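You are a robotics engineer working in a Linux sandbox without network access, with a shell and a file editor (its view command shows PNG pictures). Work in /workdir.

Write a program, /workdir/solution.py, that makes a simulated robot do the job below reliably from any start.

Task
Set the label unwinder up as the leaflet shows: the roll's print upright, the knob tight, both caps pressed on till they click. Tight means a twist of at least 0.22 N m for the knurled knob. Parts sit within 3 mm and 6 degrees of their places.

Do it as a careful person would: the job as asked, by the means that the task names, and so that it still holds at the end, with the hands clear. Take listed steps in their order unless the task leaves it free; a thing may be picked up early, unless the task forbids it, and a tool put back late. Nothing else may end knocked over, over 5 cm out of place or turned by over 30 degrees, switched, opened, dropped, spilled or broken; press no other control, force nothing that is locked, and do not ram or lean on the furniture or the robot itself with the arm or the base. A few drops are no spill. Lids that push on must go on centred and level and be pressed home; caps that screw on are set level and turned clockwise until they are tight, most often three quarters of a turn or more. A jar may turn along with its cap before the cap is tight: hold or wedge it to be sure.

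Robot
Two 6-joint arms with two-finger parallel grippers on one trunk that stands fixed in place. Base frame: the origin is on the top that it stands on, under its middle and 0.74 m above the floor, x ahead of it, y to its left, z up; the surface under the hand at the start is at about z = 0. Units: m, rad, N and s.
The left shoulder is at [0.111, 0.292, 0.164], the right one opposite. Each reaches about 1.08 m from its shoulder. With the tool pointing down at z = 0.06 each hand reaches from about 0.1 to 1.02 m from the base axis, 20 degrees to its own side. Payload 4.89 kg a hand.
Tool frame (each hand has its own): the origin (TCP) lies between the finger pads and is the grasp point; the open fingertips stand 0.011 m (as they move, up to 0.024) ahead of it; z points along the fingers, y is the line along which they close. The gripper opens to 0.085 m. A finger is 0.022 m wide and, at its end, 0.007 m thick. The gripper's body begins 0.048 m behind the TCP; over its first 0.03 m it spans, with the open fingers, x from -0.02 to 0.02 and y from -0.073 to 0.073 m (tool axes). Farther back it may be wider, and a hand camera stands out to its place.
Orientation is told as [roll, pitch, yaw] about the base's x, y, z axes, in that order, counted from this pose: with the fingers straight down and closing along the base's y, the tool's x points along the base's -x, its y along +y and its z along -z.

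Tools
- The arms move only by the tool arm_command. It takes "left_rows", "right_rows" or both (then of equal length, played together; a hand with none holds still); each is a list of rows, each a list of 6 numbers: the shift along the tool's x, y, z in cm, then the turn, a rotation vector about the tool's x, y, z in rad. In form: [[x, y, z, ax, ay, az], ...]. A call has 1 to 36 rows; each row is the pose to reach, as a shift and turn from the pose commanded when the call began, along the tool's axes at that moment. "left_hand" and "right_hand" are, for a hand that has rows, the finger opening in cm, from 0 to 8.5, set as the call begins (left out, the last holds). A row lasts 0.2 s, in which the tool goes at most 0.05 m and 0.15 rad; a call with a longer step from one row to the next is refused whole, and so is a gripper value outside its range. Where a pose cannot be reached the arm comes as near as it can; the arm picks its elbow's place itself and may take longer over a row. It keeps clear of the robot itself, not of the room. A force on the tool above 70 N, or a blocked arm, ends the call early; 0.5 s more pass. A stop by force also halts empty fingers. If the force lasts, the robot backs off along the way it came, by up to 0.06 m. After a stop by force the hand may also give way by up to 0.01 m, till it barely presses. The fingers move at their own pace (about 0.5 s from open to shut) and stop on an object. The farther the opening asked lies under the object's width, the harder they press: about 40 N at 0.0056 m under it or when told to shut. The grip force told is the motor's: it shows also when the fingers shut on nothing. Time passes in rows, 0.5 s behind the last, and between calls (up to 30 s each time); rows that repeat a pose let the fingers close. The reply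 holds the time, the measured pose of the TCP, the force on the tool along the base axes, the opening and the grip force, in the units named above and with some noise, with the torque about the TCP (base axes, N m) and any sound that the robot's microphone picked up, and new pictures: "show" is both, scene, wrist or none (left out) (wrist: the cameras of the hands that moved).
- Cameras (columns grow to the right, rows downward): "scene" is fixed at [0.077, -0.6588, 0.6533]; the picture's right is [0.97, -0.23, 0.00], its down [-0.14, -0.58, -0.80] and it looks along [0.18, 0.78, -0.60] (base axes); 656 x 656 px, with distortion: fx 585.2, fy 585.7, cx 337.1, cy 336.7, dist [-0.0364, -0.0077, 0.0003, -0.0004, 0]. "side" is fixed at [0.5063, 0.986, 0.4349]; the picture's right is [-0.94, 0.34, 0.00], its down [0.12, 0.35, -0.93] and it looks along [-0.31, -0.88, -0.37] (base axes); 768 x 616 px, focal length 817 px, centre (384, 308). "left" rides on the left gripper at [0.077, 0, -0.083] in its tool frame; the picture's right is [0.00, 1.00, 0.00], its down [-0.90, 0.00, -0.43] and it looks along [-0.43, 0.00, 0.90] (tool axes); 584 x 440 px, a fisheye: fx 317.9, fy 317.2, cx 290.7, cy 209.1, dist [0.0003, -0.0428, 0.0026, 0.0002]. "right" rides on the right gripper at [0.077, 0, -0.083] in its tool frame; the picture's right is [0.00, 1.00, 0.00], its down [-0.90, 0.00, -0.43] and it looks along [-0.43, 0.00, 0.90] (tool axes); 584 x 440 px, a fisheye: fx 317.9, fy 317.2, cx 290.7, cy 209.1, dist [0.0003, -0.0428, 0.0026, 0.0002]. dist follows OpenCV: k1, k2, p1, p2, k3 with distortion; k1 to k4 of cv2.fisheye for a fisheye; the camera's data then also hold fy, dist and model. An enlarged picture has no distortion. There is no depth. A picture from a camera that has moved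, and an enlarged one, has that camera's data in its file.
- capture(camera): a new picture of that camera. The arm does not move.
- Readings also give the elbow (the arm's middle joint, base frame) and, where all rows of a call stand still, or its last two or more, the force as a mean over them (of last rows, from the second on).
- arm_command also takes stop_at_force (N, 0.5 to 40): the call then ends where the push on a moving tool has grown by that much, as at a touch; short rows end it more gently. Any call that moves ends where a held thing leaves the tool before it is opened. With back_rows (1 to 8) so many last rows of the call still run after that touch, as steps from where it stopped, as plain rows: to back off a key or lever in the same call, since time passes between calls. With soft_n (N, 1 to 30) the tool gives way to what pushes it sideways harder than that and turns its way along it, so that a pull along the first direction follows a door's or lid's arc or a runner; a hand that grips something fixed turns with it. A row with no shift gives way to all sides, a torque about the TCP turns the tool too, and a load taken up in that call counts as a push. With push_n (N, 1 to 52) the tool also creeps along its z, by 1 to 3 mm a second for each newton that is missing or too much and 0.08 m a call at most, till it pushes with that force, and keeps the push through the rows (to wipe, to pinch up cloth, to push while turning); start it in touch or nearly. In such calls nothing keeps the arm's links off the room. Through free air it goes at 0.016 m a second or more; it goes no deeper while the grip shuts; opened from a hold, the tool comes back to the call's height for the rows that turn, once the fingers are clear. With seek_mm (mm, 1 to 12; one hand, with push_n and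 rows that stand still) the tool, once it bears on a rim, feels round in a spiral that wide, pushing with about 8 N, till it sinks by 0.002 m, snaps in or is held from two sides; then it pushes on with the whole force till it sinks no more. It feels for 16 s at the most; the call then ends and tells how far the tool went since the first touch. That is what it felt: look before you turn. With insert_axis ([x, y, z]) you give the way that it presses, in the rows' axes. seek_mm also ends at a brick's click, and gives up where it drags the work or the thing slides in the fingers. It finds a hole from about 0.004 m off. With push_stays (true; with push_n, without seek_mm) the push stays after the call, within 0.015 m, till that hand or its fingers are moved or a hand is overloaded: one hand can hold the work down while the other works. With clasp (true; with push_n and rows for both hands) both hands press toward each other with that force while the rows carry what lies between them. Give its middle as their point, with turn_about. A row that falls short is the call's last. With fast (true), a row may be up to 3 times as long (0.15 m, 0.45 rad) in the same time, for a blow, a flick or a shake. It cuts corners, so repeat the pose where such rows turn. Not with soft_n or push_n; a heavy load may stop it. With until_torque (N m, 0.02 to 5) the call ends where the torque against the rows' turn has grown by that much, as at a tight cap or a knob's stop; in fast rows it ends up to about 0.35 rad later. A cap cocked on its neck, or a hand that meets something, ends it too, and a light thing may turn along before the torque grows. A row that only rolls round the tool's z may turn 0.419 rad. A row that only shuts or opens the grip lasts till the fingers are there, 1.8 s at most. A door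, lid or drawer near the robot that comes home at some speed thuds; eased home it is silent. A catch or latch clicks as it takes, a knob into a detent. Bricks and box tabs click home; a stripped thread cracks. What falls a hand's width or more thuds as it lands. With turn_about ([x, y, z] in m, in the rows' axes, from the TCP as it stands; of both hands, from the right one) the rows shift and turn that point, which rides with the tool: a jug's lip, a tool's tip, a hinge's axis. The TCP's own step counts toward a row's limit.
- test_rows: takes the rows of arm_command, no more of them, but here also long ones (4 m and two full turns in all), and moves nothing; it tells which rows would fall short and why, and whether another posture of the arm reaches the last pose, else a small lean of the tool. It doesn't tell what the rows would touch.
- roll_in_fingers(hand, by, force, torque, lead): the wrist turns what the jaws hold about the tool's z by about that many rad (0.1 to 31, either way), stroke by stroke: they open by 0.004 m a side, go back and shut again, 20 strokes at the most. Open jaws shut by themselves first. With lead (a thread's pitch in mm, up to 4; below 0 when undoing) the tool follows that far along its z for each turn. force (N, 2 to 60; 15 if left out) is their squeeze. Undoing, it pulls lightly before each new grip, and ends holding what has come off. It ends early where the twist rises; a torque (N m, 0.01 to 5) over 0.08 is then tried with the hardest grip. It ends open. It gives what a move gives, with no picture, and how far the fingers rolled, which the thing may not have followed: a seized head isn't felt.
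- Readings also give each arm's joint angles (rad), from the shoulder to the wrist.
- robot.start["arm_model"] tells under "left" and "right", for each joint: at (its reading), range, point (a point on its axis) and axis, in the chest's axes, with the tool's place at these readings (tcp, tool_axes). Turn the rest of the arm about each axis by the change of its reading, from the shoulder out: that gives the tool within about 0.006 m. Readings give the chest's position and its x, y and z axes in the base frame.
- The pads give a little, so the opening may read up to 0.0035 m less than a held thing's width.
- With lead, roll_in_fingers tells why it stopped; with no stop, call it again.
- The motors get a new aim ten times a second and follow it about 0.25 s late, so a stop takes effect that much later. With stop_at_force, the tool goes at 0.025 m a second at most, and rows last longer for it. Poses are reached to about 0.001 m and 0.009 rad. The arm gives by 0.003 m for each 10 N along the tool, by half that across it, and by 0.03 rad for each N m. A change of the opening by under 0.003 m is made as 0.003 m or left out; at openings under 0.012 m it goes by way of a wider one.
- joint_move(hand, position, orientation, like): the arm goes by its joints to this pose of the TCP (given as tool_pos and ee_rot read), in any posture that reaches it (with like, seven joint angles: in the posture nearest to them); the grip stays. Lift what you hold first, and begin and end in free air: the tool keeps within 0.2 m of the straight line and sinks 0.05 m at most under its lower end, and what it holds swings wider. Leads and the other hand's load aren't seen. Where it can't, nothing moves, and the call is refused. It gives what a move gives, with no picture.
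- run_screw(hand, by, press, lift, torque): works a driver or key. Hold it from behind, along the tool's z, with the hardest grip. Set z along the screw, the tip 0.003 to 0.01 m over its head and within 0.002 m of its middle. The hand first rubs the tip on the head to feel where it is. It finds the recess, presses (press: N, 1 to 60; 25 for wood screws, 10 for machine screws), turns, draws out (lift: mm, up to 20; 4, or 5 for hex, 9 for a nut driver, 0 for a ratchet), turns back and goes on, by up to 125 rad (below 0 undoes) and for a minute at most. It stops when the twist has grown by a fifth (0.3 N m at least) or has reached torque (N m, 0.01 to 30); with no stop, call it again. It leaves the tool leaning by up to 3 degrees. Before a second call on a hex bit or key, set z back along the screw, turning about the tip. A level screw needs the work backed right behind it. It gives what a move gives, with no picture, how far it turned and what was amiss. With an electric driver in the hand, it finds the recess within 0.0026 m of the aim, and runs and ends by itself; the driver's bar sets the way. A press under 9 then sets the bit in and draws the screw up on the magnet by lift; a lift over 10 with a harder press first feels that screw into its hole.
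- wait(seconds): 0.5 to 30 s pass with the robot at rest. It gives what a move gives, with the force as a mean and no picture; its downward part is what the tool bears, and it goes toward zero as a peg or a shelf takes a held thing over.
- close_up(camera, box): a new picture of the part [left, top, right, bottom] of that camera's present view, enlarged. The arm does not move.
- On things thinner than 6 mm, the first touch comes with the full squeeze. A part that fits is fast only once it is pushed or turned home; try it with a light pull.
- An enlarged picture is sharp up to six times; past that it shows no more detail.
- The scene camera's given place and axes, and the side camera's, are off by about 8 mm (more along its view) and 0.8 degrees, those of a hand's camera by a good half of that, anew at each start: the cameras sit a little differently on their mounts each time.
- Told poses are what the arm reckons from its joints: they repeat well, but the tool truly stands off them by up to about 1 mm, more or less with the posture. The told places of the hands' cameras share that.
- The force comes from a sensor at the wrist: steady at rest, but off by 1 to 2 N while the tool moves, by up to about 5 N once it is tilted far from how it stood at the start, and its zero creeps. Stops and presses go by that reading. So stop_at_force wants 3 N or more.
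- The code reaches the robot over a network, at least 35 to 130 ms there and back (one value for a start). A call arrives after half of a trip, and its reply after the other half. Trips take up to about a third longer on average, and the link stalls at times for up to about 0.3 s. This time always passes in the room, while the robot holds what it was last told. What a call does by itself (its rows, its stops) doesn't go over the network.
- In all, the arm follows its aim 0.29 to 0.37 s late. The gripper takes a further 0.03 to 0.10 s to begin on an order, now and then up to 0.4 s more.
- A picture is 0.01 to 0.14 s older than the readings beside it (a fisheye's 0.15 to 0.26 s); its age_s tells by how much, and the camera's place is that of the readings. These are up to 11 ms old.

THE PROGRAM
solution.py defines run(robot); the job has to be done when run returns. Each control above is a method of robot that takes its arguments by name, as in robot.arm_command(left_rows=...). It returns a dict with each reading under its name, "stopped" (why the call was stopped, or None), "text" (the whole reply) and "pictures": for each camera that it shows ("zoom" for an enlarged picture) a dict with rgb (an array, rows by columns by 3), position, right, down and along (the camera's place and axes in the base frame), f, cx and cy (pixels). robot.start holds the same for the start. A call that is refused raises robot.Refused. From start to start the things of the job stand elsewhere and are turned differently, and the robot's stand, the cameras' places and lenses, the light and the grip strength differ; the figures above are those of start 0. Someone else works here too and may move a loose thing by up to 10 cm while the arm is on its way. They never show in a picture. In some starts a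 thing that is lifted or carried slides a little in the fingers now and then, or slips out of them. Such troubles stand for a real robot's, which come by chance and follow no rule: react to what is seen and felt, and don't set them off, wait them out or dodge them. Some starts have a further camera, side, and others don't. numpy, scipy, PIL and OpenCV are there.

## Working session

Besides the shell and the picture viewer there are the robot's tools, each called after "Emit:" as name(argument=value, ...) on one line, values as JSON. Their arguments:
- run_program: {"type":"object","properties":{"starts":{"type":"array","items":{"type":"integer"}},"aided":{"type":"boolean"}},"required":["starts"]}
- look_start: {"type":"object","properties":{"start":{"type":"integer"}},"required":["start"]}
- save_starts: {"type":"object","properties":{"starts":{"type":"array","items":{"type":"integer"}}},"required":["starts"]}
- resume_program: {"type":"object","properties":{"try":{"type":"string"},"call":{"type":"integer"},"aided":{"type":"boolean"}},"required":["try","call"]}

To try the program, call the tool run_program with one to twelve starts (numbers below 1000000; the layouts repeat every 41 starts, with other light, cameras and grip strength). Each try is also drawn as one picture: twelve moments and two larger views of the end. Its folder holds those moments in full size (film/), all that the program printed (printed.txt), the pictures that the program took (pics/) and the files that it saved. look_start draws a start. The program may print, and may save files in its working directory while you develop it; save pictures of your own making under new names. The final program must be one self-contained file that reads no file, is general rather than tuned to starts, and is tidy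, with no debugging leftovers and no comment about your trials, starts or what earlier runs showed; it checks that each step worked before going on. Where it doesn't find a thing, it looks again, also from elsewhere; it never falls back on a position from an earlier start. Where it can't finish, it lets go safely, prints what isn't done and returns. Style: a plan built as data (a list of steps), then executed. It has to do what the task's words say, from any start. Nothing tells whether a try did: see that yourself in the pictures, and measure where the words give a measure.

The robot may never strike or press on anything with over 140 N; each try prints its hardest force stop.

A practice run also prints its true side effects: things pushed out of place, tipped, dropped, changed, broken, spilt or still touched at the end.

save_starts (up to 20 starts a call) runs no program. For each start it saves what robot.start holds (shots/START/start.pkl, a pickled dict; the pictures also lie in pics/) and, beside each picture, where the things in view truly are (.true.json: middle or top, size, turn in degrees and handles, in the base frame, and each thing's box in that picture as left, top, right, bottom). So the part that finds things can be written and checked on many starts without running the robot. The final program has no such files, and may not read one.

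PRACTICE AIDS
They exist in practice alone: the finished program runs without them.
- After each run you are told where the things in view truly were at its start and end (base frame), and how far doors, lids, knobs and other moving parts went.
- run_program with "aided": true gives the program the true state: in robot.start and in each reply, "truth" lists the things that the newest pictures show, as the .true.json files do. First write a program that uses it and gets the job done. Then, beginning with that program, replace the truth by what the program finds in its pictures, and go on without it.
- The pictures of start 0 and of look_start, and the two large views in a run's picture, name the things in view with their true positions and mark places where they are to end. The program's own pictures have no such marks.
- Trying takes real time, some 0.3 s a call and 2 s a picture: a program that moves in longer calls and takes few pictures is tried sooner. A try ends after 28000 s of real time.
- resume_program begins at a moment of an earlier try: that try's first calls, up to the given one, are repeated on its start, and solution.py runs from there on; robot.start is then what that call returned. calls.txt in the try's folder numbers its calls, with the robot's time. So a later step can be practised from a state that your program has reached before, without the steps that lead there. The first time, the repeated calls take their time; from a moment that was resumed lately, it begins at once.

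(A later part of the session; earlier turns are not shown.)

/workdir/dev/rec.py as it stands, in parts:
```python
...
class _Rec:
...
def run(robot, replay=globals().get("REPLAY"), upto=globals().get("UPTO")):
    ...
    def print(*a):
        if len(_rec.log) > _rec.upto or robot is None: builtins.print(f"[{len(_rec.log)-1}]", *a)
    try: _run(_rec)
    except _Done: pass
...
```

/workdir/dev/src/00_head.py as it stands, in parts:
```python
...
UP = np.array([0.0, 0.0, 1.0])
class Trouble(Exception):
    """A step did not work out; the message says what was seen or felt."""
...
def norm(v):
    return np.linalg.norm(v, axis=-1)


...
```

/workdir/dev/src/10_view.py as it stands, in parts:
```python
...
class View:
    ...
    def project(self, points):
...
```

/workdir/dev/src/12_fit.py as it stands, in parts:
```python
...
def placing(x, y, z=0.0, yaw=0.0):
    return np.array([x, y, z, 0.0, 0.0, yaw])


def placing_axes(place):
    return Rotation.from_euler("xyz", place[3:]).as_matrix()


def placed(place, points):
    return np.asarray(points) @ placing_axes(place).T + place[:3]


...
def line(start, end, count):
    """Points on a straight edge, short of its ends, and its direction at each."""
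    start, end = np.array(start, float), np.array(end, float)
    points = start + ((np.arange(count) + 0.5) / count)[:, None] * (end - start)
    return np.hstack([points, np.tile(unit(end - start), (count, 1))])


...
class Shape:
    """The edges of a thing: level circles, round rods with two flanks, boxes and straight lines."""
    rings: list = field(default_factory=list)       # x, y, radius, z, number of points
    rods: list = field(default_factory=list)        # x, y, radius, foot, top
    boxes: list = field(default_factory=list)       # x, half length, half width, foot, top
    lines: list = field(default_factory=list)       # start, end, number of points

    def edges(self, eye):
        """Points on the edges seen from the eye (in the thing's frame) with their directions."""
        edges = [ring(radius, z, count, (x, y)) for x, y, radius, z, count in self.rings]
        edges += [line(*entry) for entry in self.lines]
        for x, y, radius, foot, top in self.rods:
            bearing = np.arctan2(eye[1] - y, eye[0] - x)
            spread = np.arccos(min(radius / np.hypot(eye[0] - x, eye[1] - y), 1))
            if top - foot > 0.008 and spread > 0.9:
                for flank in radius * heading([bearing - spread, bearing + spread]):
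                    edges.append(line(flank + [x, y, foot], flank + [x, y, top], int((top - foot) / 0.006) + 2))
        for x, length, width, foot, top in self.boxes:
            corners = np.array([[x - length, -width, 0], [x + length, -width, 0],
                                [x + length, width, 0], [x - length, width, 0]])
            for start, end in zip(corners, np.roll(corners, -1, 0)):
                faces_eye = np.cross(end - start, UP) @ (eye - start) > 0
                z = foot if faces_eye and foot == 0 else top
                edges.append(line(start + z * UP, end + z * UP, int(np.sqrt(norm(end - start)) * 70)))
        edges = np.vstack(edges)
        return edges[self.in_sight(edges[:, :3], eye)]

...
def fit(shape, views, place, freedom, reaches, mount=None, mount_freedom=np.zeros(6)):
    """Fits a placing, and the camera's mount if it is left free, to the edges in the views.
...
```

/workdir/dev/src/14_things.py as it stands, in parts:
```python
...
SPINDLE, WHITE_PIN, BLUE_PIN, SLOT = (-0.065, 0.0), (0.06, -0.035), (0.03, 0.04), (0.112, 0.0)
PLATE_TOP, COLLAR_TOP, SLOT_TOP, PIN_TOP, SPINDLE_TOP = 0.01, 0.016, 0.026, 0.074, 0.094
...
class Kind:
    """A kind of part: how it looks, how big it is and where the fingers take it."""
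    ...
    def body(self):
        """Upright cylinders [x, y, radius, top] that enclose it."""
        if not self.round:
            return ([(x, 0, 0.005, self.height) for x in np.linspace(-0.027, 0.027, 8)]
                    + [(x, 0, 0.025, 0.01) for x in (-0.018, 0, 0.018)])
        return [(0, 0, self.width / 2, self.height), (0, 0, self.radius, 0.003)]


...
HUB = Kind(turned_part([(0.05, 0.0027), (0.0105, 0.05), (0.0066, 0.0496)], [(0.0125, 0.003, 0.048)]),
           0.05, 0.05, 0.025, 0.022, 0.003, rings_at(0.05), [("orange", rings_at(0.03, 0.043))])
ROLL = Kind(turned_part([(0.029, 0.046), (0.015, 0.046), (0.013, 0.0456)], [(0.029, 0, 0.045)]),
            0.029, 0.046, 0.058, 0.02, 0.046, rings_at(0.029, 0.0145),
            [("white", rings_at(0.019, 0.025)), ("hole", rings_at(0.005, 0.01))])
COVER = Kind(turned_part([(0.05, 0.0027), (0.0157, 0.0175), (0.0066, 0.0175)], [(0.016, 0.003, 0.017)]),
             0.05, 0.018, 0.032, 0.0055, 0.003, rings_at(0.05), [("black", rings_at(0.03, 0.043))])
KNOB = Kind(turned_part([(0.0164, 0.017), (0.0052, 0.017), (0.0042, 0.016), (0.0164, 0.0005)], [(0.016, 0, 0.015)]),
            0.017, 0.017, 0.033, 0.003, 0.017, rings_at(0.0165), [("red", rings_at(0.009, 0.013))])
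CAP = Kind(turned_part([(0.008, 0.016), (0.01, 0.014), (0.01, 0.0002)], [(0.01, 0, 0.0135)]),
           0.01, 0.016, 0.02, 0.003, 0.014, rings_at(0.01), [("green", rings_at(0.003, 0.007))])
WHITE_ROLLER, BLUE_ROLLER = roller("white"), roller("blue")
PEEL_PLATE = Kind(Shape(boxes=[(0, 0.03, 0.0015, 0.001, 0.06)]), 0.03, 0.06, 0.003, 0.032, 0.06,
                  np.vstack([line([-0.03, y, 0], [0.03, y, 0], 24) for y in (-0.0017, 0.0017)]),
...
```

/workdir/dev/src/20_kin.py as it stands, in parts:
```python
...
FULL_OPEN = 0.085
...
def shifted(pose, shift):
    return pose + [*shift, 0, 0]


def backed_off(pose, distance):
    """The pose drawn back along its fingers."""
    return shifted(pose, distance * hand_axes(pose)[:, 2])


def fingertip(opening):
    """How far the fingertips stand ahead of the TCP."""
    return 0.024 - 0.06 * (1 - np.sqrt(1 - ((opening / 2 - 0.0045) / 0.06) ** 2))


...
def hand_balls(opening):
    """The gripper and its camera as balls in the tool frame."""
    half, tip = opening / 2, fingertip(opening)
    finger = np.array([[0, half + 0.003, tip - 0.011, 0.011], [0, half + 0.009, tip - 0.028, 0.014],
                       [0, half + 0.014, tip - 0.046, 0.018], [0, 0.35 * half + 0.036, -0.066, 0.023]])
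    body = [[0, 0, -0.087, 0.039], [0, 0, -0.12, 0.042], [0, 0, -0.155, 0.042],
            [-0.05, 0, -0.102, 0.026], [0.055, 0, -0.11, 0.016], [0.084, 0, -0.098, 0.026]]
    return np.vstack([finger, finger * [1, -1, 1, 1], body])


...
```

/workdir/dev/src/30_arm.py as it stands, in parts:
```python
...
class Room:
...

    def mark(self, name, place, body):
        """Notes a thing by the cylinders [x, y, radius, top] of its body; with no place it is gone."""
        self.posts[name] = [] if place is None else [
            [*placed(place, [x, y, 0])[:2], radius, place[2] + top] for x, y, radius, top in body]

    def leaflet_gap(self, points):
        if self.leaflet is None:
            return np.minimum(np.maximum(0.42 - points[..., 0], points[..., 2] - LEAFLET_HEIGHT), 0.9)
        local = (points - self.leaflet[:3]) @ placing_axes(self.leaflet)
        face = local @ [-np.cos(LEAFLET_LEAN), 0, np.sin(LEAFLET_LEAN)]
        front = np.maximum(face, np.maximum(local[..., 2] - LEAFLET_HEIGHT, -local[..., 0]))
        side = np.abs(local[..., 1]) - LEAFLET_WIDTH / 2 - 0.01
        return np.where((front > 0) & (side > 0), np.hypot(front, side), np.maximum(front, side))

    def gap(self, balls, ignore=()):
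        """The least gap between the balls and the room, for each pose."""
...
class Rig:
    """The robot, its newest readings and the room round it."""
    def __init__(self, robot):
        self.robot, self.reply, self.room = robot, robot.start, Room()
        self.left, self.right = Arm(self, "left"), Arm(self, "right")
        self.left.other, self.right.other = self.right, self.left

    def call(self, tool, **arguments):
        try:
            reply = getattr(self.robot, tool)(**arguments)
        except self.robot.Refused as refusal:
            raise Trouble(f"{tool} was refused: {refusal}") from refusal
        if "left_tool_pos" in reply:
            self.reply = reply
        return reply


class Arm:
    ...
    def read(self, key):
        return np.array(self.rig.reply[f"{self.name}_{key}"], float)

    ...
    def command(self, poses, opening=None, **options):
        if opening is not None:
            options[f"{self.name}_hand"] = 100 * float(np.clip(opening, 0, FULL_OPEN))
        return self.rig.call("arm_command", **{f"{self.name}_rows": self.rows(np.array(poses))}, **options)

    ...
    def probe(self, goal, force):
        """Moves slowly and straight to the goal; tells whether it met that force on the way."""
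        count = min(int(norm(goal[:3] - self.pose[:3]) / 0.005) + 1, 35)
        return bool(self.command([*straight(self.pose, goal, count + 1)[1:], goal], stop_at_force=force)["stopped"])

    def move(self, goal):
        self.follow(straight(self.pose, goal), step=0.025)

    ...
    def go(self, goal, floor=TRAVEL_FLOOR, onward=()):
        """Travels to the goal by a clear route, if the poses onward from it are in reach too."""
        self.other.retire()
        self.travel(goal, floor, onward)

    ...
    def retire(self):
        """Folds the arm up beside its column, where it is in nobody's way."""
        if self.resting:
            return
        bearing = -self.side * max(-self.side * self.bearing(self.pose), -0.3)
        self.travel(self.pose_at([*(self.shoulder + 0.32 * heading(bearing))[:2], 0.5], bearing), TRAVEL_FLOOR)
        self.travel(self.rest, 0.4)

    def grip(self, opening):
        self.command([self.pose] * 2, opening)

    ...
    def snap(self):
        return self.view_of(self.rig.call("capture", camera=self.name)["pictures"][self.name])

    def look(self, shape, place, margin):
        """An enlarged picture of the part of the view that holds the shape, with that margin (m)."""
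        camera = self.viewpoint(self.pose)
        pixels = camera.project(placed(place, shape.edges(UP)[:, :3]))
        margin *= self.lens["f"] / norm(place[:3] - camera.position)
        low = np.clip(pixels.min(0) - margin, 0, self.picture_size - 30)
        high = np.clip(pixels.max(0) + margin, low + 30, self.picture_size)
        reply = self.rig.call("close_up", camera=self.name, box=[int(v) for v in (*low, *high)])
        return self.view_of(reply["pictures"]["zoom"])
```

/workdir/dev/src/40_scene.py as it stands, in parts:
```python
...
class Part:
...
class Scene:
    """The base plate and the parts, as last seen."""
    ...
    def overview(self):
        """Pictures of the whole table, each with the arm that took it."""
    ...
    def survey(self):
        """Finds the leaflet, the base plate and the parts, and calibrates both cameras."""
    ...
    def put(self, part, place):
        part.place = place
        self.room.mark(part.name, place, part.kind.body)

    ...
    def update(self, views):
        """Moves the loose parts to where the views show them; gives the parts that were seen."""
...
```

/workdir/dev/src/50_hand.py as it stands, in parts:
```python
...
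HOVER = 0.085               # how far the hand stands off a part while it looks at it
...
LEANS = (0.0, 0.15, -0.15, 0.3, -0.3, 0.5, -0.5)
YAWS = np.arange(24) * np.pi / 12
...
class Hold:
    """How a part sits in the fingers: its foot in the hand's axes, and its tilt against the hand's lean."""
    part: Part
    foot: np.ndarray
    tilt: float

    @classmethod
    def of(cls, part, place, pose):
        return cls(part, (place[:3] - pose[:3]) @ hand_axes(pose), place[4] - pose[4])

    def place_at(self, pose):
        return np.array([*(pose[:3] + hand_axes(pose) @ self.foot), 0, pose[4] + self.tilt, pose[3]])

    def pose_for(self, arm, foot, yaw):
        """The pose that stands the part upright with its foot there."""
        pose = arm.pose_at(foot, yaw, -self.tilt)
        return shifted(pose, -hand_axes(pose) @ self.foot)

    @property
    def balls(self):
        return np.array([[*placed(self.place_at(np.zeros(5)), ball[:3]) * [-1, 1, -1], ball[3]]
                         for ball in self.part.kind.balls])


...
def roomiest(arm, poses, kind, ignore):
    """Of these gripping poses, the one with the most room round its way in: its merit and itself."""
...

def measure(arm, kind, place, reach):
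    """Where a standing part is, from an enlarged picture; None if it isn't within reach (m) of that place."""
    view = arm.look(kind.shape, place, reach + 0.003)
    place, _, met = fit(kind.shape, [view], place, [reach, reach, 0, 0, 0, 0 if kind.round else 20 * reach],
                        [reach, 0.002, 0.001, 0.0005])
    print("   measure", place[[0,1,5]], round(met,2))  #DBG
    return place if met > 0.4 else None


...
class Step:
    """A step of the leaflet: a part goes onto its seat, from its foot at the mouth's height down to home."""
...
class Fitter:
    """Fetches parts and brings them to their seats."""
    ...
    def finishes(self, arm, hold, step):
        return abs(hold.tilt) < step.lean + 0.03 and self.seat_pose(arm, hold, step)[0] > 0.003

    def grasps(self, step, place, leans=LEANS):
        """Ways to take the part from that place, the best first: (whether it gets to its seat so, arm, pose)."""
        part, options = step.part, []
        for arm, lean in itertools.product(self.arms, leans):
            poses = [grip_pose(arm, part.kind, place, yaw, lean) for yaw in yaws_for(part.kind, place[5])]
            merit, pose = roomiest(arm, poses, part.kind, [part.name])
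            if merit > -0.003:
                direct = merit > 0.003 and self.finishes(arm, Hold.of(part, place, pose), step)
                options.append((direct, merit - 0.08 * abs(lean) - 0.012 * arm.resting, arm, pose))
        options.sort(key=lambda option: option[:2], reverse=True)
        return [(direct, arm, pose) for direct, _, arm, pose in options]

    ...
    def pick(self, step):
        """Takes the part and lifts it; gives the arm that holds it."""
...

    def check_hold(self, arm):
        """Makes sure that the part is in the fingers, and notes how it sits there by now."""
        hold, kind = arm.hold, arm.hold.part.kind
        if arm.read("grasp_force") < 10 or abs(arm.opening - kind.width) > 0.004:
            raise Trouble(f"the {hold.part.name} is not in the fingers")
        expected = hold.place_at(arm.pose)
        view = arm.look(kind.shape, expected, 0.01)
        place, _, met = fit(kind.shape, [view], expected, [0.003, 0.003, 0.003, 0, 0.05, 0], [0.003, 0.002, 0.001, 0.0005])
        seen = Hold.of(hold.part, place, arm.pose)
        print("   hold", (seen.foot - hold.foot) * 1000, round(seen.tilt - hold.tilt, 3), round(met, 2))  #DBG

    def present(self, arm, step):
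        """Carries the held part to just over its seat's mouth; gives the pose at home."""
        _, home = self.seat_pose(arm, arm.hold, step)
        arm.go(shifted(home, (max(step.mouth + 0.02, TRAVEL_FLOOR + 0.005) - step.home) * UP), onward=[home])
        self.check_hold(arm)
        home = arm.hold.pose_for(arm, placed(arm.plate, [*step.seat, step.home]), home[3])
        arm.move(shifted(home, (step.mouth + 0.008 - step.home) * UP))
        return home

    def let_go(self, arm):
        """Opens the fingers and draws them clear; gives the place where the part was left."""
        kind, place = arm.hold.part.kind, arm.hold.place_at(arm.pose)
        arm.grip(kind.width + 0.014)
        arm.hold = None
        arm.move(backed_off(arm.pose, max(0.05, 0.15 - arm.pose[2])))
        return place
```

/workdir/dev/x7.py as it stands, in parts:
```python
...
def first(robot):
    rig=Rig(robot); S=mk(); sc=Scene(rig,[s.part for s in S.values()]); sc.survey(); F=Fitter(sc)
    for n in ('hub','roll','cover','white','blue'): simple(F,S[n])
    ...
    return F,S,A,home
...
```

View /workdir/dev/sheet.png

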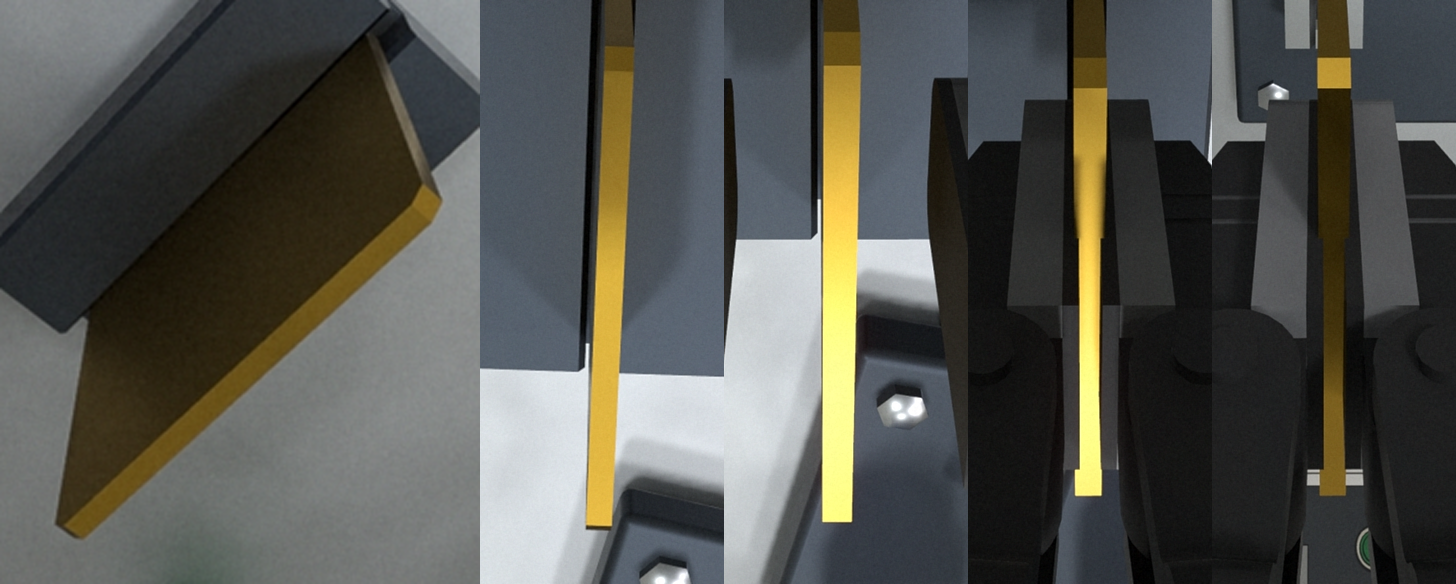

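```bash
cd /workdir; python3 - <<'E'
p='/workdir/dev/src/12_fit.py'; s=open(p).read()
s=s.replace('''    """The edges of a thing: level circles, round rods with two flanks, boxes and straight lines."""''','''    """The edges of a thing: level circles, round rods with two flanks, boxes, upright sheets and lines."""''')
s=s.replace('''    lines: list = field''','''    sheets: list = field(default_factory=list)      # half thickness, corners [x, z] anticlockwise
    lines: list = field''',1)
s=s.replace("radius / np.hypot(eye[0] - x, eye[1] - y), 1))","radius / (np.hypot(eye[0] - x, eye[1] - y) + 1e-9), 1))")
s=s.replace('''        edges = np.vstack(edges)
''','''        for half, corners in self.sheets:
            starts = np.insert(corners, 1, 0, axis=1)
            ends, across = np.roll(starts, -1, 0), np.array([0, half, 0])
            faces_eye = (np.cross(across, ends - starts) * (eye - starts)).sum(1) > 0
            for start, end, side, side_before in zip(starts, ends, faces_eye, np.roll(faces_eye, 1)):
                if side or side_before:
                    edges.append(line(start - 0.6 * across, start + 0.6 * across, 6))
                if norm(end - start) > 0.01:
                    edges += [line(start + way * across, end + way * across, 12)
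                              for way in (-1, 1) if side or way * eye[1] > half]
        edges = np.vstack(edges)
''',1)
open(p,'w').write(s)
p='/workdir/dev/src/14_things.py'; s=open(p).read()
s=s.replace('''PEEL_PLATE = Kind(Shape(boxes=[(0, 0.03, 0.0015, 0.001, 0.06)]), 0.03,''','''PEEL_CORNERS = [(-0.028, 0), (0.028, 0), (0.03, 0.002), (0.03, 0.058), (0.028, 0.06), (-0.028, 0.06),
                (-0.03, 0.058), (-0.03, 0.002)]
PEEL_PLATE = Kind(Shape(sheets=[(0.0015, PEEL_CORNERS)]), 0.03,''')
open(p,'w').write(s)
p='/workdir/dev/src/20_kin.py'; s=open(p).read()
s=s.replace("    half, tip = opening / 2, fingertip(opening)\n    pad =","    half, tip = max(opening / 2, 0.0035), fingertip(opening)\n    pad =")
open(p,'w').write(s)
p='/workdir/dev/src/30_arm.py'; s=open(p).read()
s=s.replace("pixels = camera.project(placed(place, shape.edges(UP)[:, :3]))","eye = (camera.position - place[:3]) @ placing_axes(place)\n        pixels = camera.project(placed(place, shape.edges(eye)[:, :3]))")
open(p,'w').write(s)

p='/workdir/dev/src/40_scene.py'; s=open(p).read()
s=s.rstrip('\n')+'''

    def search(self, part):
        """Looks over the whole table for a part that has gone."""
        if part not in self.update([view for _, view in self.overview()]):
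            raise Trouble(f"the {part.name} is not to be seen")


'''
open(p,'w').write(s)

p='/workdir/dev/src/50_hand.py'; s=open(p).read()
a=s.index("    def check_hold"); b=s.index("    def present")
s=s[:a]+'''    def check_hold(self, arm):
        """Makes sure that the part is in the fingers, and notes how it sits there by now."""
        hold, kind = arm.hold, arm.hold.part.kind
        if not holds(arm):
            raise Trouble(f"the {hold.part.name} is not in the fingers")
        expected = hold.place_at(arm.pose)
        view = arm.look(kind.shape, expected, 0.012)
        fits = [fit(kind.shape, [view], expected - [0, 0, sunk, 0, 0, 0], [0.004, 0.002, 0.004, 0, 0.08, 0],
                    [0.003, 0.002, 0.001, 0.0005]) for sunk in (0, 0.004, 0.008)]
        place, _, met = max(fits, key=lambda entry: entry[2])
        seen = Hold.of(hold.part, place, arm.pose)
        change = np.r_[seen.foot - hold.foot, seen.tilt - hold.tilt]
        if hold.bias is None:
            hold.bias = change
        change = change - hold.bias
        print("   hold", change * 1000, round(met, 2), "SLID" if norm(change * [1, 0, 1, 0.05]) > 0.0015 else "")  #DBG
        if met > 0.4 and norm(change * [1, 0, 1, 0.05]) > 0.0015:
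            hold.foot, hold.tilt = hold.foot + change[:3] * [1, 0, 1], hold.tilt + change[3]

    def free_spots(self, kind, near):
        """Points of bare table with room for such a part, the nearest first."""
        spots = np.array([[x, self.scene.plate[1] + y, 0] for x in np.arange(0.12, 0.5, 0.025)
                          for y in np.arange(-0.3, 0.301, 0.025)])
        balls = np.insert(spots + 0.005 * UP, 3, kind.radius, axis=1)[:, None]
        spots = spots[self.rig.room.gap(balls) > 0.025]
        return spots[np.argsort(norm(spots - near))]

    def set_down(self, arm, step):
        """Stands the held part on the table, at a place from which a hand can bring it to its seat."""
        hold, part = arm.hold, step.part
        for spot in self.free_spots(part.kind, arm.pose[:3]):
            merit, pose = roomiest(arm, [hold.pose_for(arm, spot, yaw) for yaw in YAWS], part.kind, [])
            if merit < 0.008 or not any(direct for direct, *_ in self.grasps(step, placing(*spot), [0.0], 0.015)):
                continue
            try:
                arm.go(backed_off(pose, HOVER / np.cos(pose[4])), onward=[pose])
            except NoWay:
                continue
            self.check_hold(arm)
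            pose = hold.pose_for(arm, spot, pose[3])
            arm.probe(backed_off(pose, -0.004), 5)
            print("   set down", hold.place_at(arm.pose))  #DBG
            if hold.place_at(arm.pose)[2] < 0.003:
                place = self.let_go(arm)
                part.loose = True
                self.scene.put(part, placing(*place[:2]))
                return
            arm.move(backed_off(pose, HOVER / np.cos(pose[4])))
        raise Trouble(f"there is no room to put the {part.name} down")

    def fetch(self, step):
        """Gets the part into a hand that can bring it to its seat; gives that arm."""
        for _ in range(3):
            arm = self.pick(step)
            if self.finishes(arm, arm.hold, step):
                return arm
            self.set_down(arm, step)
        raise Trouble(f"no hand brings the {step.part.name} to its seat")

'''+s[b:]
s=s.replace('''    tilt: float

''','''    tilt: float
    bias: np.ndarray = None     # by how much the first picture of it there differed

''',1)
s=s.replace("leans=LEANS):","leans=LEANS, room=0.003):").replace("direct = merit > 0.003 and","direct = merit > room and")
s=s.replace('''def measure(''','''def holds(arm):
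    return arm.read("grasp_force") > 10 and abs(arm.opening - arm.hold.part.kind.width) < 0.004


def measure(''',1)
s=s.rstrip('\n')+'''

    def confirm(self, arm, step):
        """Checks by sight that the part sits at its seat, and notes it there."""
        kind = step.part.kind
        seat = placing(*placed(arm.plate, [*step.seat, step.home]), arm.plate[5] + np.pi / 2)
        place, _, met = fit(kind.shape, [arm.look(kind.shape, seat, 0.008)], seat,
                            [0.001, 0.001, 0.003, 0.02, 0.02, 0], [0.002, 0.001, 0.0005])
        print("   confirm", (place - seat) * 1000, round(met, 2))  #DBG
        if met < 0.3 or norm(place[:3] - seat[:3]) > 0.004:
            raise Trouble(f"the {step.part.name} does not show at its seat")
        self.rig.room.add(step.seat, seat, kind.body)

    def recover(self, step):
        """Gets the hands empty and up after a mishap, with the part loose on the table."""
        for arm in self.arms:
            if arm.hold and holds(arm):
                arm.move(shifted(arm.pose, max(0.11 - arm.hold.place_at(arm.pose)[2], 0) * UP))
                self.set_down(arm, step)
            elif not arm.resting:
                arm.hold = None
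                arm.move(backed_off(arm.pose, max(0.17 - arm.pose[2], 0)))
                arm.grip(FULL_OPEN)
                arm.snap()  #DBG
        step.part.loose = True


'''
open(p,'w').write(s)
p='/workdir/dev/src/30_arm.py'; s=open(p).read()
a=s.index("    def mark("); b=s.index("    def leaflet_gap")
s=s[:a]+'''    def add(self, name, place, body):
        """Notes a thing by the cylinders [x, y, radius, top] of its body."""
        self.posts.setdefault(name, []).extend([*placed(place, [x, y, 0])[:2], radius, place[2] + top]
                                               for x, y, radius, top in body)

    def mark(self, name, place, body):
        """Notes a thing anew; with no place it is gone."""
        self.posts[name] = []
        if place is not None:
            self.add(name, place, body)

'''+s[b:]
open(p,'w').write(s)
E
cat > dev/src/60_steps.py <<'E'
# ---------------------------------------------------------------- fastening

THREAD_PITCH = 1.25         # mm
KNOB_TORQUE = 0.35          # N m, well over the 0.22 that counts as tight


def short_of(arm, height):
    """How far the held part's foot is above that height."""
    return arm.hold.place_at(arm.pose)[2] - height


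def down_in_tool(arm):
    return (-UP @ arm.axes).tolist()


def lower(fitter, arm, height, slack, force):
    """Lowers the held part till it bears within slack of that height, feeling for the way in if need be."""
    for _ in range(4):
        touched = arm.probe(shifted(arm.pose, -(short_of(arm, height) + 0.004) * UP), force)
        print("   lower", touched, round(short_of(arm, height) * 1000, 1), arm.rig.reply.get("heard"))  #DBG
        if not holds(arm) or not touched or short_of(arm, height) > slack:
            fitter.check_hold(arm)
        if short_of(arm, height) < -0.003:
            break
        if touched and short_of(arm, height) < slack:
            return
        if touched:
            arm.command([arm.pose] * 3, push_n=force + 2, seek_mm=4, insert_axis=down_in_tool(arm))
            print("   SEEK", round(short_of(arm, height) * 1000, 1), arm.rig.reply["text"].split("\n")[-12:][:0], {k: v for k, v in arm.rig.reply.items() if not k.startswith(("left_", "right_", "text", "pic", "truth", "chest"))})  #DBG
    raise Trouble(f"the {arm.hold.part.name} does not go on")


def slide_on(fitter, arm, step):
    lower(fitter, arm, step.home, 0.0018, 8)


def press_on(fitter, arm, step):
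    """Presses a cap on till it clicks."""
    arm.rig.sounds.clear()
    lower(fitter, arm, step.home, 0.005, 12)
    for force in (20, 35):
        if "snap" in arm.rig.sounds:
            break
        arm.command([arm.pose] * 5, push_n=force, insert_axis=down_in_tool(arm))
    if "snap" not in arm.rig.sounds:
        raise Trouble(f"the {step.part.name} does not click")


def screw_on(fitter, arm, step):
    """Sets the knob on its thread and turns it till it is tight."""
    lower(fitter, arm, step.mouth - 0.003, 0.0018, 5)
    for _ in range(3):
        reply = arm.rig.call("roll_in_fingers", hand=arm.name, by=28, force=20, torque=KNOB_TORQUE, lead=THREAD_PITCH)
        print("   roll", reply["fingers rolled"], reply["stopped"], round(short_of(arm, step.home) * 1000, 1))  #DBG
        if reply["stopped"]:
            break
    arm.grip(step.part.kind.width - 0.008)
    before = arm.pose
    twisted = arm.command([before - [0, 0, 0, 0.02 * row, 0] for row in range(1, 11)], until_torque=KNOB_TORQUE)
    print("   twist", twisted["stopped"], (arm.pose - before)[3], arm.read("wrist_torque"))  #DBG
    if "torque" not in (twisted["stopped"] or "") or abs(short_of(arm, step.home)) > 0.003:
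        raise Trouble(f"the {step.part.name} does not come tight")


E
cat > dev/src/90_run.py <<'E'
# ---------------------------------------------------------------- the job

PLAN = [
    # part, its kind, its seat, its foot's height at the seat's mouth and at home, how it goes on, most lean
    ("hub flange", HUB, SPINDLE, SPINDLE_TOP, COLLAR_TOP, slide_on, 0.3),
    ("label roll", ROLL, SPINDLE, SPINDLE_TOP, 0.019, slide_on, 0.3),
    ("cover flange", COVER, SPINDLE, SPINDLE_TOP, 0.066, slide_on, 0.3),
    ("knob", KNOB, SPINDLE, SPINDLE_TOP, 0.084, screw_on, 0.0),
    ("white roller", WHITE_ROLLER, WHITE_PIN, PIN_TOP, COLLAR_TOP, slide_on, 0.3),
    ("blue roller", BLUE_ROLLER, BLUE_PIN, PIN_TOP, COLLAR_TOP, slide_on, 0.3),
    ("white roller's cap", CAP, WHITE_PIN, PIN_TOP, 0.0665, press_on, 0.15),
    ("blue roller's cap", CAP, BLUE_PIN, PIN_TOP, 0.0665, press_on, 0.15),
    ("peel plate", PEEL_PLATE, SLOT, SLOT_TOP, PLATE_TOP, slide_on, 0.5),
]
ATTEMPTS = 4


def carry_out(fitter, step):
    for attempt in range(ATTEMPTS):
        try:
            arm = fitter.fetch(step)
            fitter.present(arm, step)
            step.fasten(fitter, arm, step)
            fitter.let_go(arm)
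            fitter.confirm(arm, step)
            return
        except Trouble as trouble:
            print(f"TROUBLE {trouble}")
            fitter.recover(step)
            if "not to be seen" in str(trouble): break  #DBG
    raise Trouble(f"the {step.part.name} could not be fitted")


def run(robot):
    rig = Rig(robot)
    steps = [Step(Part(name, kind), *rest) for name, kind, *rest in PLAN]
    scene = Scene(rig, [step.part for step in steps])
    fitter = Fitter(scene)
    try:
        scene.survey()
        while steps:
            carry_out(fitter, steps[0])
            steps.pop(0)
        rig.left.retire()
        rig.right.retire()
        print("The label unwinder is set up.")
    except Trouble as trouble:
        print(f"Stopped: {trouble}. Not done: {', '.join(step.part.name for step in steps)}.")
E
python3 - <<'E'
p='/workdir/dev/src/30_arm.py'; s=open(p).read()
s=s.replace('''        self.left, self.right = Arm''','''        self.sounds = []
        self.left, self.right = Arm''',1)
s=s.replace('''            self.reply = reply
''','''            self.reply = reply
        self.sounds += str(reply.get("heard", "")).replace(",", " ").split()
''',1)
open(p,'w').write(s)
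p='/workdir/dev/rec.py'; s=open(p).read()
s=s.replace('''        if len(_rec.log) > _rec.upto or robot is None: builtins.print(f"[{len(_rec.log)-1}]", *a)
''','''        s = f"[{len(_rec.log)-1}] " + " ".join(str(x) for x in a)
        if robot is None: builtins.print(s); return
        with open("dbg.txt", "a") as f: f.write(s + "\\n")
        if len(_rec.log) > _rec.upto and (globals().get("LOUD") or any(w in s for w in ("TROUBLE", "Stopped", "set up", "SLID", "SEEK"))): builtins.print(s[:170])
''')
open(p,'w').write(s)
E
dev/build.sh
```

```text
(no output)
```

Emit:
run_program(starts=[1,2,3,4,5,6], aided=true)

```text
start 1: the program ran to its end; ended at 76 s after 54 calls; force stops 0; side effects: none; picture: runs/016_start1/film.png
truly, at the start (base frame, m): hub flange middle [0.061, 0.21, 0.025], turned 46.0 degrees; basil label roll middle [0.384, 0.348, 0.023], turned -122.0 degrees; cover flange middle [0.256, 0.334, 0.009], turned -152.0 degrees; guide roller middle [0.227, -0.148, 0.025], turned -160.0 degrees; guide roller middle [0.387, 0.008, 0.025], turned -82.0 degrees; peel plate middle [0.296, -0.136, 0.036], turned -122.0 degrees; knurled knob middle [0.139, 0.092, 0.009], turned 72.0 degrees; retaining cap middle [0.426, -0.235, 0.008], turned 46.0 degrees; retaining cap middle [0.106, -0.047, 0.008], turned -125.0 degrees; leaflet middle [0.566, 0.222, 0.133], turned -86.0 degrees; plate stand middle [0.296, -0.136, 0.008], turned -122.0 degrees
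truly, at the end (base frame, m): hub flange middle [0.061, 0.21, 0.025], turned 46.0 degrees; basil label roll middle [0.384, 0.348, 0.023], turned -122.0 degrees; cover flange middle [0.256, 0.334, 0.009], turned -152.0 degrees; guide roller middle [0.227, -0.148, 0.025], turned -160.0 degrees; guide roller middle [0.387, 0.008, 0.025], turned -82.0 degrees; peel plate middle [0.296, -0.136, 0.036], turned -122.0 degrees; knurled knob middle [0.139, 0.092, 0.009], turned 72.0 degrees; retaining cap middle [0.426, -0.235, 0.008], turned 46.0 degrees; retaining cap middle [0.106, -0.047, 0.008], turned -125.0 degrees; plate stand middle [0.296, -0.136, 0.008], turned -122.0 degrees; thick roller middle [0.26, -0.292, 0.03], turned -90.0 degrees; leaflet middle [0.566, 0.222, 0.133], turned -86.0 degrees; thinnest roller middle [0.26, -0.35, 0.03], turned -90.0 degrees; thumb nut middle [0.385, -0.365, 0.009], turned -90.0 degrees; roller rack middle [0.26, -0.38, 0.017], turned -90.0 degrees; thickest roller middle [0.26, -0.408, 0.03], turned -90.0 degrees
[54] Stopped: the left camera does not show the base plate clearly. Not done: hub flange, label roll, cover flange, knob, white roller, blue roller, white roller's cap, b

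start 2: the program ran to its end; ended at 2584 s after 1338 calls; force stops 0; side effects: reel peel is still touched; picture: runs/016_start2/film.png
truly, at the start (base frame, m): hub flange middle [0.136, 0.043, 0.025], turned 170.0 degrees; basil label roll middle [0.219, 0.259, 0.023], turned -48.0 degrees; cover flange middle [0.569, 0.384, 0.009], turned -36.0 degrees; guide roller middle [0.283, -0.134, 0.025], turned -5.0 degrees; guide roller middle [0.358, -0.166, 0.025], turned 85.0 degrees; peel plate middle [0.449, -0.189, 0.036], turned -98.0 degrees; knurled knob middle [0.323, 0.326, 0.009], turned -65.0 degrees; retaining cap middle [0.443, -0.068, 0.008], turned 102.0 degrees; retaining cap middle [0.467, 0.02, 0.008], turned -24.0 degrees; leaflet middle [0.609, 0.053, 0.133], turned -88.0 degrees; plate stand middle [0.449, -0.189, 0.008], turned -98.0 degrees; thick roller middle [0.31, -0.342, 0.03], turned -90.0 degrees
truly, at the end (base frame, m): hub flange middle [0.335, 0.12, 0.041], turned 50.0 degrees; basil label roll middle [0.335, 0.121, 0.042], turned -62.0 degrees; cover flange middle [0.336, 0.12, 0.075], turned -81.0 degrees; guide roller middle [0.375, 0.025, 0.041], turned 9.0 degrees; guide roller middle [0.3, -0.006, 0.041], turned 25.0 degrees; peel plate middle [0.487, 0.347, 0.108], turned -135.0 degrees; knurled knob middle [0.335, 0.12, 0.092], turned -128.0 degrees; retaining cap middle [0.3, -0.005, 0.075], turned 72.0 degrees; retaining cap middle [0.375, 0.025, 0.075], turned -25.0 degrees; leaflet middle [0.609, 0.053, 0.133], turned -88.0 degrees
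again, or is held from two sides; the commanded pose is now the measured one', 'time': 
[299]    SEEK 9.3 [] {'stopped': None, 'time': 642.0, "right joints allow a turn about the tool's z of": [2.269, -3.665], 'the right tool went since the first touch': [0.
[302]    SEEK 9.1 [] {'stopped': None, 'time': 660.4, "right joints allow a turn about the tool's z of": [2.269, -3.665], 'the right tool went since the first touch': [-0
[302] TROUBLE the peel plate does not go on
[306]    hold [  2.6846  -0.1888   2.5698 -51.7802] 0.57 SLID
[311]    hold [ 0.7508  0.009  -2.3902  8.3351] 0.78 SLID
[316]    hold [ 0.6158 -0.3566 -2.1737 12.4938] 0.78 SLID
[336]    hold [-0.8926 -0.4285  1.9796  1.1955] 0.78 SLID
[341]    hold [ 0.1843 -0.2136 -1.6315 11.7459] 0.79 SLID
[351]    hold [-1.2046 -0.7207  0.1591 63.8824] 0.57 SLID
[356]    hold [  1.0175  -0.3679   0.0109 -48.8652] 0.8 SLID
[421]    hold [ -2.2365  -0.2452   5.3146 -12.337 ] 0.79 SLID
[426]    hold [ 1.797  -0.518  -5.0378 23.1908] 0.49 SLID
[551]    hold [-1.1388 -0.3667  0.9128 13.9461] 0.77 SLID
[561]    hold [-0.7408 -0.4014  2.2601 -6.9636] 0.81 SLID
[566]    hold [ 0.2537 -0.7674 -2.2058 12.0774] 0.81 SLID
[646]    hold [-1.1106 -1.1375  3.7627 -7.1611] 0.78 SLID
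[651]    hold [ 1.7818 -0.1595 -3.5918 14.0663] 0.78 SLID
[688]    hold [-1.5644 -0.4025  3.0624 -3.5154] 0.8 SLID
[693]    hold [ 0.5554 -0.2112 -2.4948 12.3039] 0.72 SLID
[793]    hold [ -1.5691   0.1659   5.5159 -19.0463] 0.73 SLID
[798]    hold [ 1.2594 -0.9784 -5.1625 31.2711] 0.79 SLID
[860]    hold [ -0.9574  -0.7906   3.1168 -10.3379] 0.85 SLID
[865]    hold [ 0.7731 -0.1167 -3.0022 18.8946] 0.8 SLID
[896]    hold [  0.6651  -0.5256   7.473  -35.3595] 0.53 SLID
[901]    hold [-1.7298 -0.1245  7.4668 23.1955] 0.63 SLID
[906]    hold [ 0.664   0.0444 -4.0002 27.8593] 0.57 SLID
[911]    hold [-0.7917 -0.0811  7.6068  0.8315] 0.52 SLID
[916]    hold [-0.1028 -0.3619  1.523  17.0896] 0.55 SLID
[921]    hold [-2.2634 -0.1106  1.4069 41.0299] 0.57 SLID
[926]    hold [-1.6746 -0.2438 -0.7935 13.8766] 0.47 SLID
[931]    hold [-4.7948 -0.5633 -1.9696 51.779 ] 0.54 SLID
[936]    hold [ 1.6422 -0.1377 -3.9268 -9.3437] 0.57 SLID
[941]    hold [  2.0645  -0.3286  -4.3976 -20.3302] 0.52 SLID
[946]    hold [ 1.784  -0.2718 -5.0201 -7.874 ] 0.61 SLID
[951]    hold [ 0.9208 -0.3648 -3.9298 -0.9793] 0.73 SLID
[956]    hold [  1.178   -0.4813  -1.0003 -50.6461] 0.77 SLID
[1338] Stopped: there is no room to put the peel plate down. Not done: peel plate.

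start 3: the program ran to its end; ended at 81 s after 55 calls; force stops 0; side effects: none; picture: runs/016_start3/film.png
truly, at the start (base frame, m): hub flange middle [0.114, 0.272, 0.025], turned 178.0 degrees; basil label roll middle [0.199, 0.145, 0.023], turned -116.0 degrees; cover flange middle [0.331, 0.222, 0.009], turned -96.0 degrees; guide roller middle [0.272, -0.151, 0.025], turned 51.0 degrees; guide roller middle [0.313, -0.284, 0.025], turned -3.0 degrees; peel plate middle [0.398, -0.215, 0.036], turned -69.0 degrees; knurled knob middle [0.287, 0.422, 0.009], turned -72.0 degrees; retaining cap middle [0.215, -0.258, 0.008], turned -23.0 degrees; retaining cap middle [0.208, -0.106, 0.008], turned -122.0 degrees; leaflet middle [0.611, 0.127, 0.133], turned -93.0 degrees; plate stand middle [0.398, -0.215, 0.008], turned -69.0 degrees
truly, at the end (base frame, m): hub flange middle [0.114, 0.272, 0.025], turned 178.0 degrees; basil label roll middle [0.199, 0.145, 0.023], turned -116.0 degrees; cover flange middle [0.331, 0.222, 0.009], turned -96.0 degrees; guide roller middle [0.272, -0.151, 0.025], turned 51.0 degrees; guide roller middle [0.313, -0.284, 0.025], turned -3.0 degrees; peel plate middle [0.398, -0.215, 0.036], turned -69.0 degrees; knurled knob middle [0.287, 0.422, 0.009], turned -72.0 degrees; retaining cap middle [0.215, -0.258, 0.008], turned -23.0 degrees; retaining cap middle [0.208, -0.106, 0.008], turned -122.0 degrees; plate stand middle [0.398, -0.215, 0.008], turned -69.0 degrees; thick roller middle [0.31, -0.392, 0.03], turned -90.0 degrees; leaflet middle [0.611, 0.127, 0.133], turned -93.0 degrees; thinnest roller middle [0.31, -0.45, 0.03], turned -90.0 degrees; roller rack middle [0.31, -0.48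, 0.017], turned -90.0 degrees; thumb nut middle [0.435, -0.465, 0.009], turned -90.0 degrees; thickest roller middle [0.31, -0.508, 0.03], turned -90.0 degrees
[55] Stopped: the left camera does not show the base plate clearly. Not done: hub flange, label roll, cover flange, knob, white roller, blue roller, white roller's cap, b

start 4: the program ran to its end; ended at 772 s after 392 calls; force stops 0; side effects: none; picture: runs/016_start4/film.png
truly, at the start (base frame, m): hub flange middle [0.205, 0.367, 0.025], turned 165.0 degrees; basil label roll middle [0.185, 0.523, 0.023], turned 22.0 degrees; cover flange middle [0.438, 0.365, 0.009], turned -99.0 degrees; guide roller middle [0.377, -0.059, 0.025], turned 9.0 degrees; guide roller middle [0.203, 0.14, 0.025], turned 90.0 degrees; peel plate middle [0.446, -0.046, 0.036], turned -121.0 degrees; knurled knob middle [0.318, 0.452, 0.009], turned -11.0 degrees; retaining cap middle [0.54, -0.084, 0.008], turned 30.0 degrees; retaining cap middle [0.366, -0.11, 0.008], turned -101.0 degrees; plate stand middle [0.446, -0.046, 0.008], turned -121.0 degrees; thick roller middle [0.31, -0.242, 0.03], turned -90.0 degrees; leaflet middle [0.625, 0.239, 0.133], turned -90.0 degrees
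truly, at the end (base frame, m): hub flange middle [0.336, 0.22, 0.041], turned -180.0 degrees; basil label roll middle [0.337, 0.22, 0.042], turned -176.0 degrees; cover flange middle [0.335, 0.219, 0.075], turned -128.0 degrees; guide roller middle [0.375, 0.125, 0.041], turned -66.0 degrees; guide roller middle [0.3, 0.095, 0.041], turned 30.0 degrees; peel plate middle [0.335, 0.043, 0.04], turned 180.0 degrees; knurled knob middle [0.335, 0.22, 0.092], turned 158.0 degrees; retaining cap middle [0.375, 0.125, 0.075], turned 30.0 degrees; retaining cap middle [0.3, 0.095, 0.075], turned -111.0 degrees
[133]    SEEK -0.0 [] {'stopped': 'stopped in row 3 (left hand): it sank and bears again, or is held from two sides; the commanded pose is now the measured one', 'time': 
[151]    hold [  0.6762   0.0292  -8.7155 -94.4739] 0.89 SLID
[154]    hold [  0.0897  -0.397   -6.4504 112.6653] 0.88 SLID
[154] TROUBLE the knob does not go on
[158]    hold [-1.2843 -0.1714  0.9259 19.0718] 0.79 SLID
[175]    hold [   3.9424    0.1995   -0.9509 -128.7468] 0.86 SLID
[199]    hold [ 0.2557  0.4698 -5.1343 -2.5745] 0.98 SLID
[244]    hold [-0.4393  0.0082  1.9068  9.0049] 1.0 SLID
[278] TROUBLE the left arm was stopped on its way: stopped in row 6 (left hand): the held thing left the tool; the commanded pose is now the measured one
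[282]    hold [  2.4694  -0.7726  -0.76   -33.1488] 0.74 SLID
[287]    hold [ 1.5044 -0.5806 -2.664  -0.4125] 0.61 SLID
[305] TROUBLE the left arm was stopped on its way: stopped in row 7 (left hand): the held thing left the tool; the commanded pose is now the measured one
[309]    hold [  0.8802  -0.7454  -7.9219 -16.6127] 0.75 SLID
[319]    hold [ 0.8075 -0.725  -4.9351  2.7265] 0.76 SLID
[324]    hold [-0.515  -0.4694 -6.7134 -9.7706] 0.76 SLID
[392] The label unwinder is set up.

start 5: the program ran to its end; ended at 83 s after 55 calls; force stops 0; side effects: none; picture: runs/016_start5/film.png
truly, at the start (base frame, m): hub flange middle [0.085, 0.164, 0.025], turned 69.0 degrees; basil label roll middle [0.469, 0.421, 0.023], turned -81.0 degrees; cover flange middle [0.275, 0.233, 0.009], turned -173.0 degrees; guide roller middle [0.328, -0.202, 0.025], turned 152.0 degrees; guide roller middle [0.204, -0.235, 0.025], turned 76.0 degrees; peel plate middle [0.409, -0.187, 0.036], turned -72.0 degrees; knurled knob middle [0.431, -0.031, 0.009], turned 136.0 degrees; retaining cap middle [0.286, -0.27, 0.008], turned -81.0 degrees; retaining cap middle [0.148, -0.025, 0.008], turned -130.0 degrees; plate stand middle [0.409, -0.187, 0.008], turned -72.0 degrees; leaflet middle [0.58, 0.123, 0.133], turned -89.0 degrees; thumb nut middle [0.385, -0.465, 0.009], turned -90.0 degrees; thick roller middle [0.26, -0.392, 0.03], turned -90.0 degrees
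truly, at the end (base frame, m): hub flange middle [0.085, 0.164, 0.025], turned 69.0 degrees; basil label roll middle [0.469, 0.421, 0.023], turned -81.0 degrees; cover flange middle [0.275, 0.233, 0.009], turned -173.0 degrees; guide roller middle [0.328, -0.202, 0.025], turned 152.0 degrees; guide roller middle [0.204, -0.235, 0.025], turned 76.0 degrees; peel plate middle [0.409, -0.187, 0.036], turned -72.0 degrees; knurled knob middle [0.431, -0.031, 0.009], turned 136.0 degrees; retaining cap middle [0.286, -0.27, 0.008], turned -81.0 degrees; retaining cap middle [0.148, -0.025, 0.008], turned -130.0 degrees; plate stand middle [0.409, -0.187, 0.008], turned -72.0 degrees; thick roller middle [0.26, -0.392, 0.03], turned -90.0 degrees; leaflet middle [0.58, 0.123, 0.133], turned -89.0 degrees; thinnest roller middle [0.26, -0.45, 0.03], turned -90.0 degrees; thumb nut middle [0.385, -0.465, 0.009], turned -90.0 degrees; roller rack middle [0.26, -0.48, 0.017], turned -90.0 degrees; thickest roller middle [0.26, -0.508, 0.03], turned -90.0 degrees
[55] Stopped: the left camera does not show the base plate clearly. Not done: hub flange, label roll, cover flange, knob, white roller, blue roller, white roller's cap, b

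start 6: the program ran to its end; ended at 650 s after 281 calls; force stops 0; side effects: none; picture: runs/016_start6/film.png
truly, at the start (base frame, m): hub flange middle [0.141, -0.074, 0.025], turned -52.0 degrees; basil label roll middle [0.112, 0.151, 0.023], turned -137.0 degrees; cover flange middle [0.282, 0.227, 0.009], turned -68.0 degrees; guide roller middle [0.395, 0.082, 0.025], turned 151.0 degrees; guide roller middle [0.18, 0.049, 0.025], turned -21.0 degrees; peel plate middle [0.288, -0.193, 0.036], turned -106.0 degrees; knurled knob middle [0.388, 0.227, 0.009], turned -121.0 degrees; retaining cap middle [0.187, -0.196, 0.008], turned -56.0 degrees; retaining cap middle [0.423, -0.062, 0.008], turned 11.0 degrees; leaflet middle [0.565, 0.084, 0.133], turned -86.0 degrees; plate stand middle [0.288, -0.193, 0.008], turned -106.0 degrees
truly, at the end (base frame, m): hub flange middle [0.286, 0.07, 0.041], turned -96.0 degrees; basil label roll middle [0.286, 0.07, 0.042], turned -152.0 degrees; cover flange middle [0.286, 0.07, 0.075], turned -68.0 degrees; guide roller middle [0.326, -0.025, 0.041], turned -74.0 degrees; guide roller middle [0.251, -0.055, 0.041], turned 54.0 degrees; peel plate middle [0.288, -0.193, 0.036], turned -106.0 degrees; knurled knob middle [0.285, 0.07, 0.092], turned -146.0 degrees; retaining cap middle [0.423, -0.076, 0.008], turned -169.0 degrees; retaining cap middle [0.25, -0.055, 0.075], turned 27.0 degrees; plate stand middle [0.288, -0.193, 0.008], turned -106.0 degrees; leaflet middle [0.565, 0.084, 0.133], turned -86.0 degrees; thick roller middle [0.26, -0.392, 0.03], turned -90.0 degrees; thinnest roller middle [0.26, -0.45, 0.03], turned -90.0 degrees; thumb nut middle [0.385, -0.465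, 0.009], turned -90.0 degrees; roller rack middle [0.26, -0.48, 0.017], turned -90.0 degrees
[143]    hold [-0.6955 -0.0363 -0.2376 33.4445] 0.81 SLID
[238]    hold [  -7.0523   -0.1496   10.9096 -109.0171] 0.77 SLID
[241]    SEEK 7.4 [] {'stopped': 'stopped in row 3 (left hand): it sank and bears again, or is held from two sides; the commanded pose is now the measured one', 'time': 5
[241] TROUBLE the blue roller's cap does not go on
[245]    hold [   4.8608    0.4882   -2.1797 -135.4188] 0.74 SLID
[271]    hold [  -0.1491   -0.425     2.1107 -183.7643] 0.94 SLID
[277]    hold [ -2.1868  -0.7242   3.5679 -92.1138] 0.78 SLID
[281] Stopped: the left arm was stopped on its way: stopped in row 5 (left hand): the held thing left the tool; the commanded pose is now the measured one. Not done: blue
```

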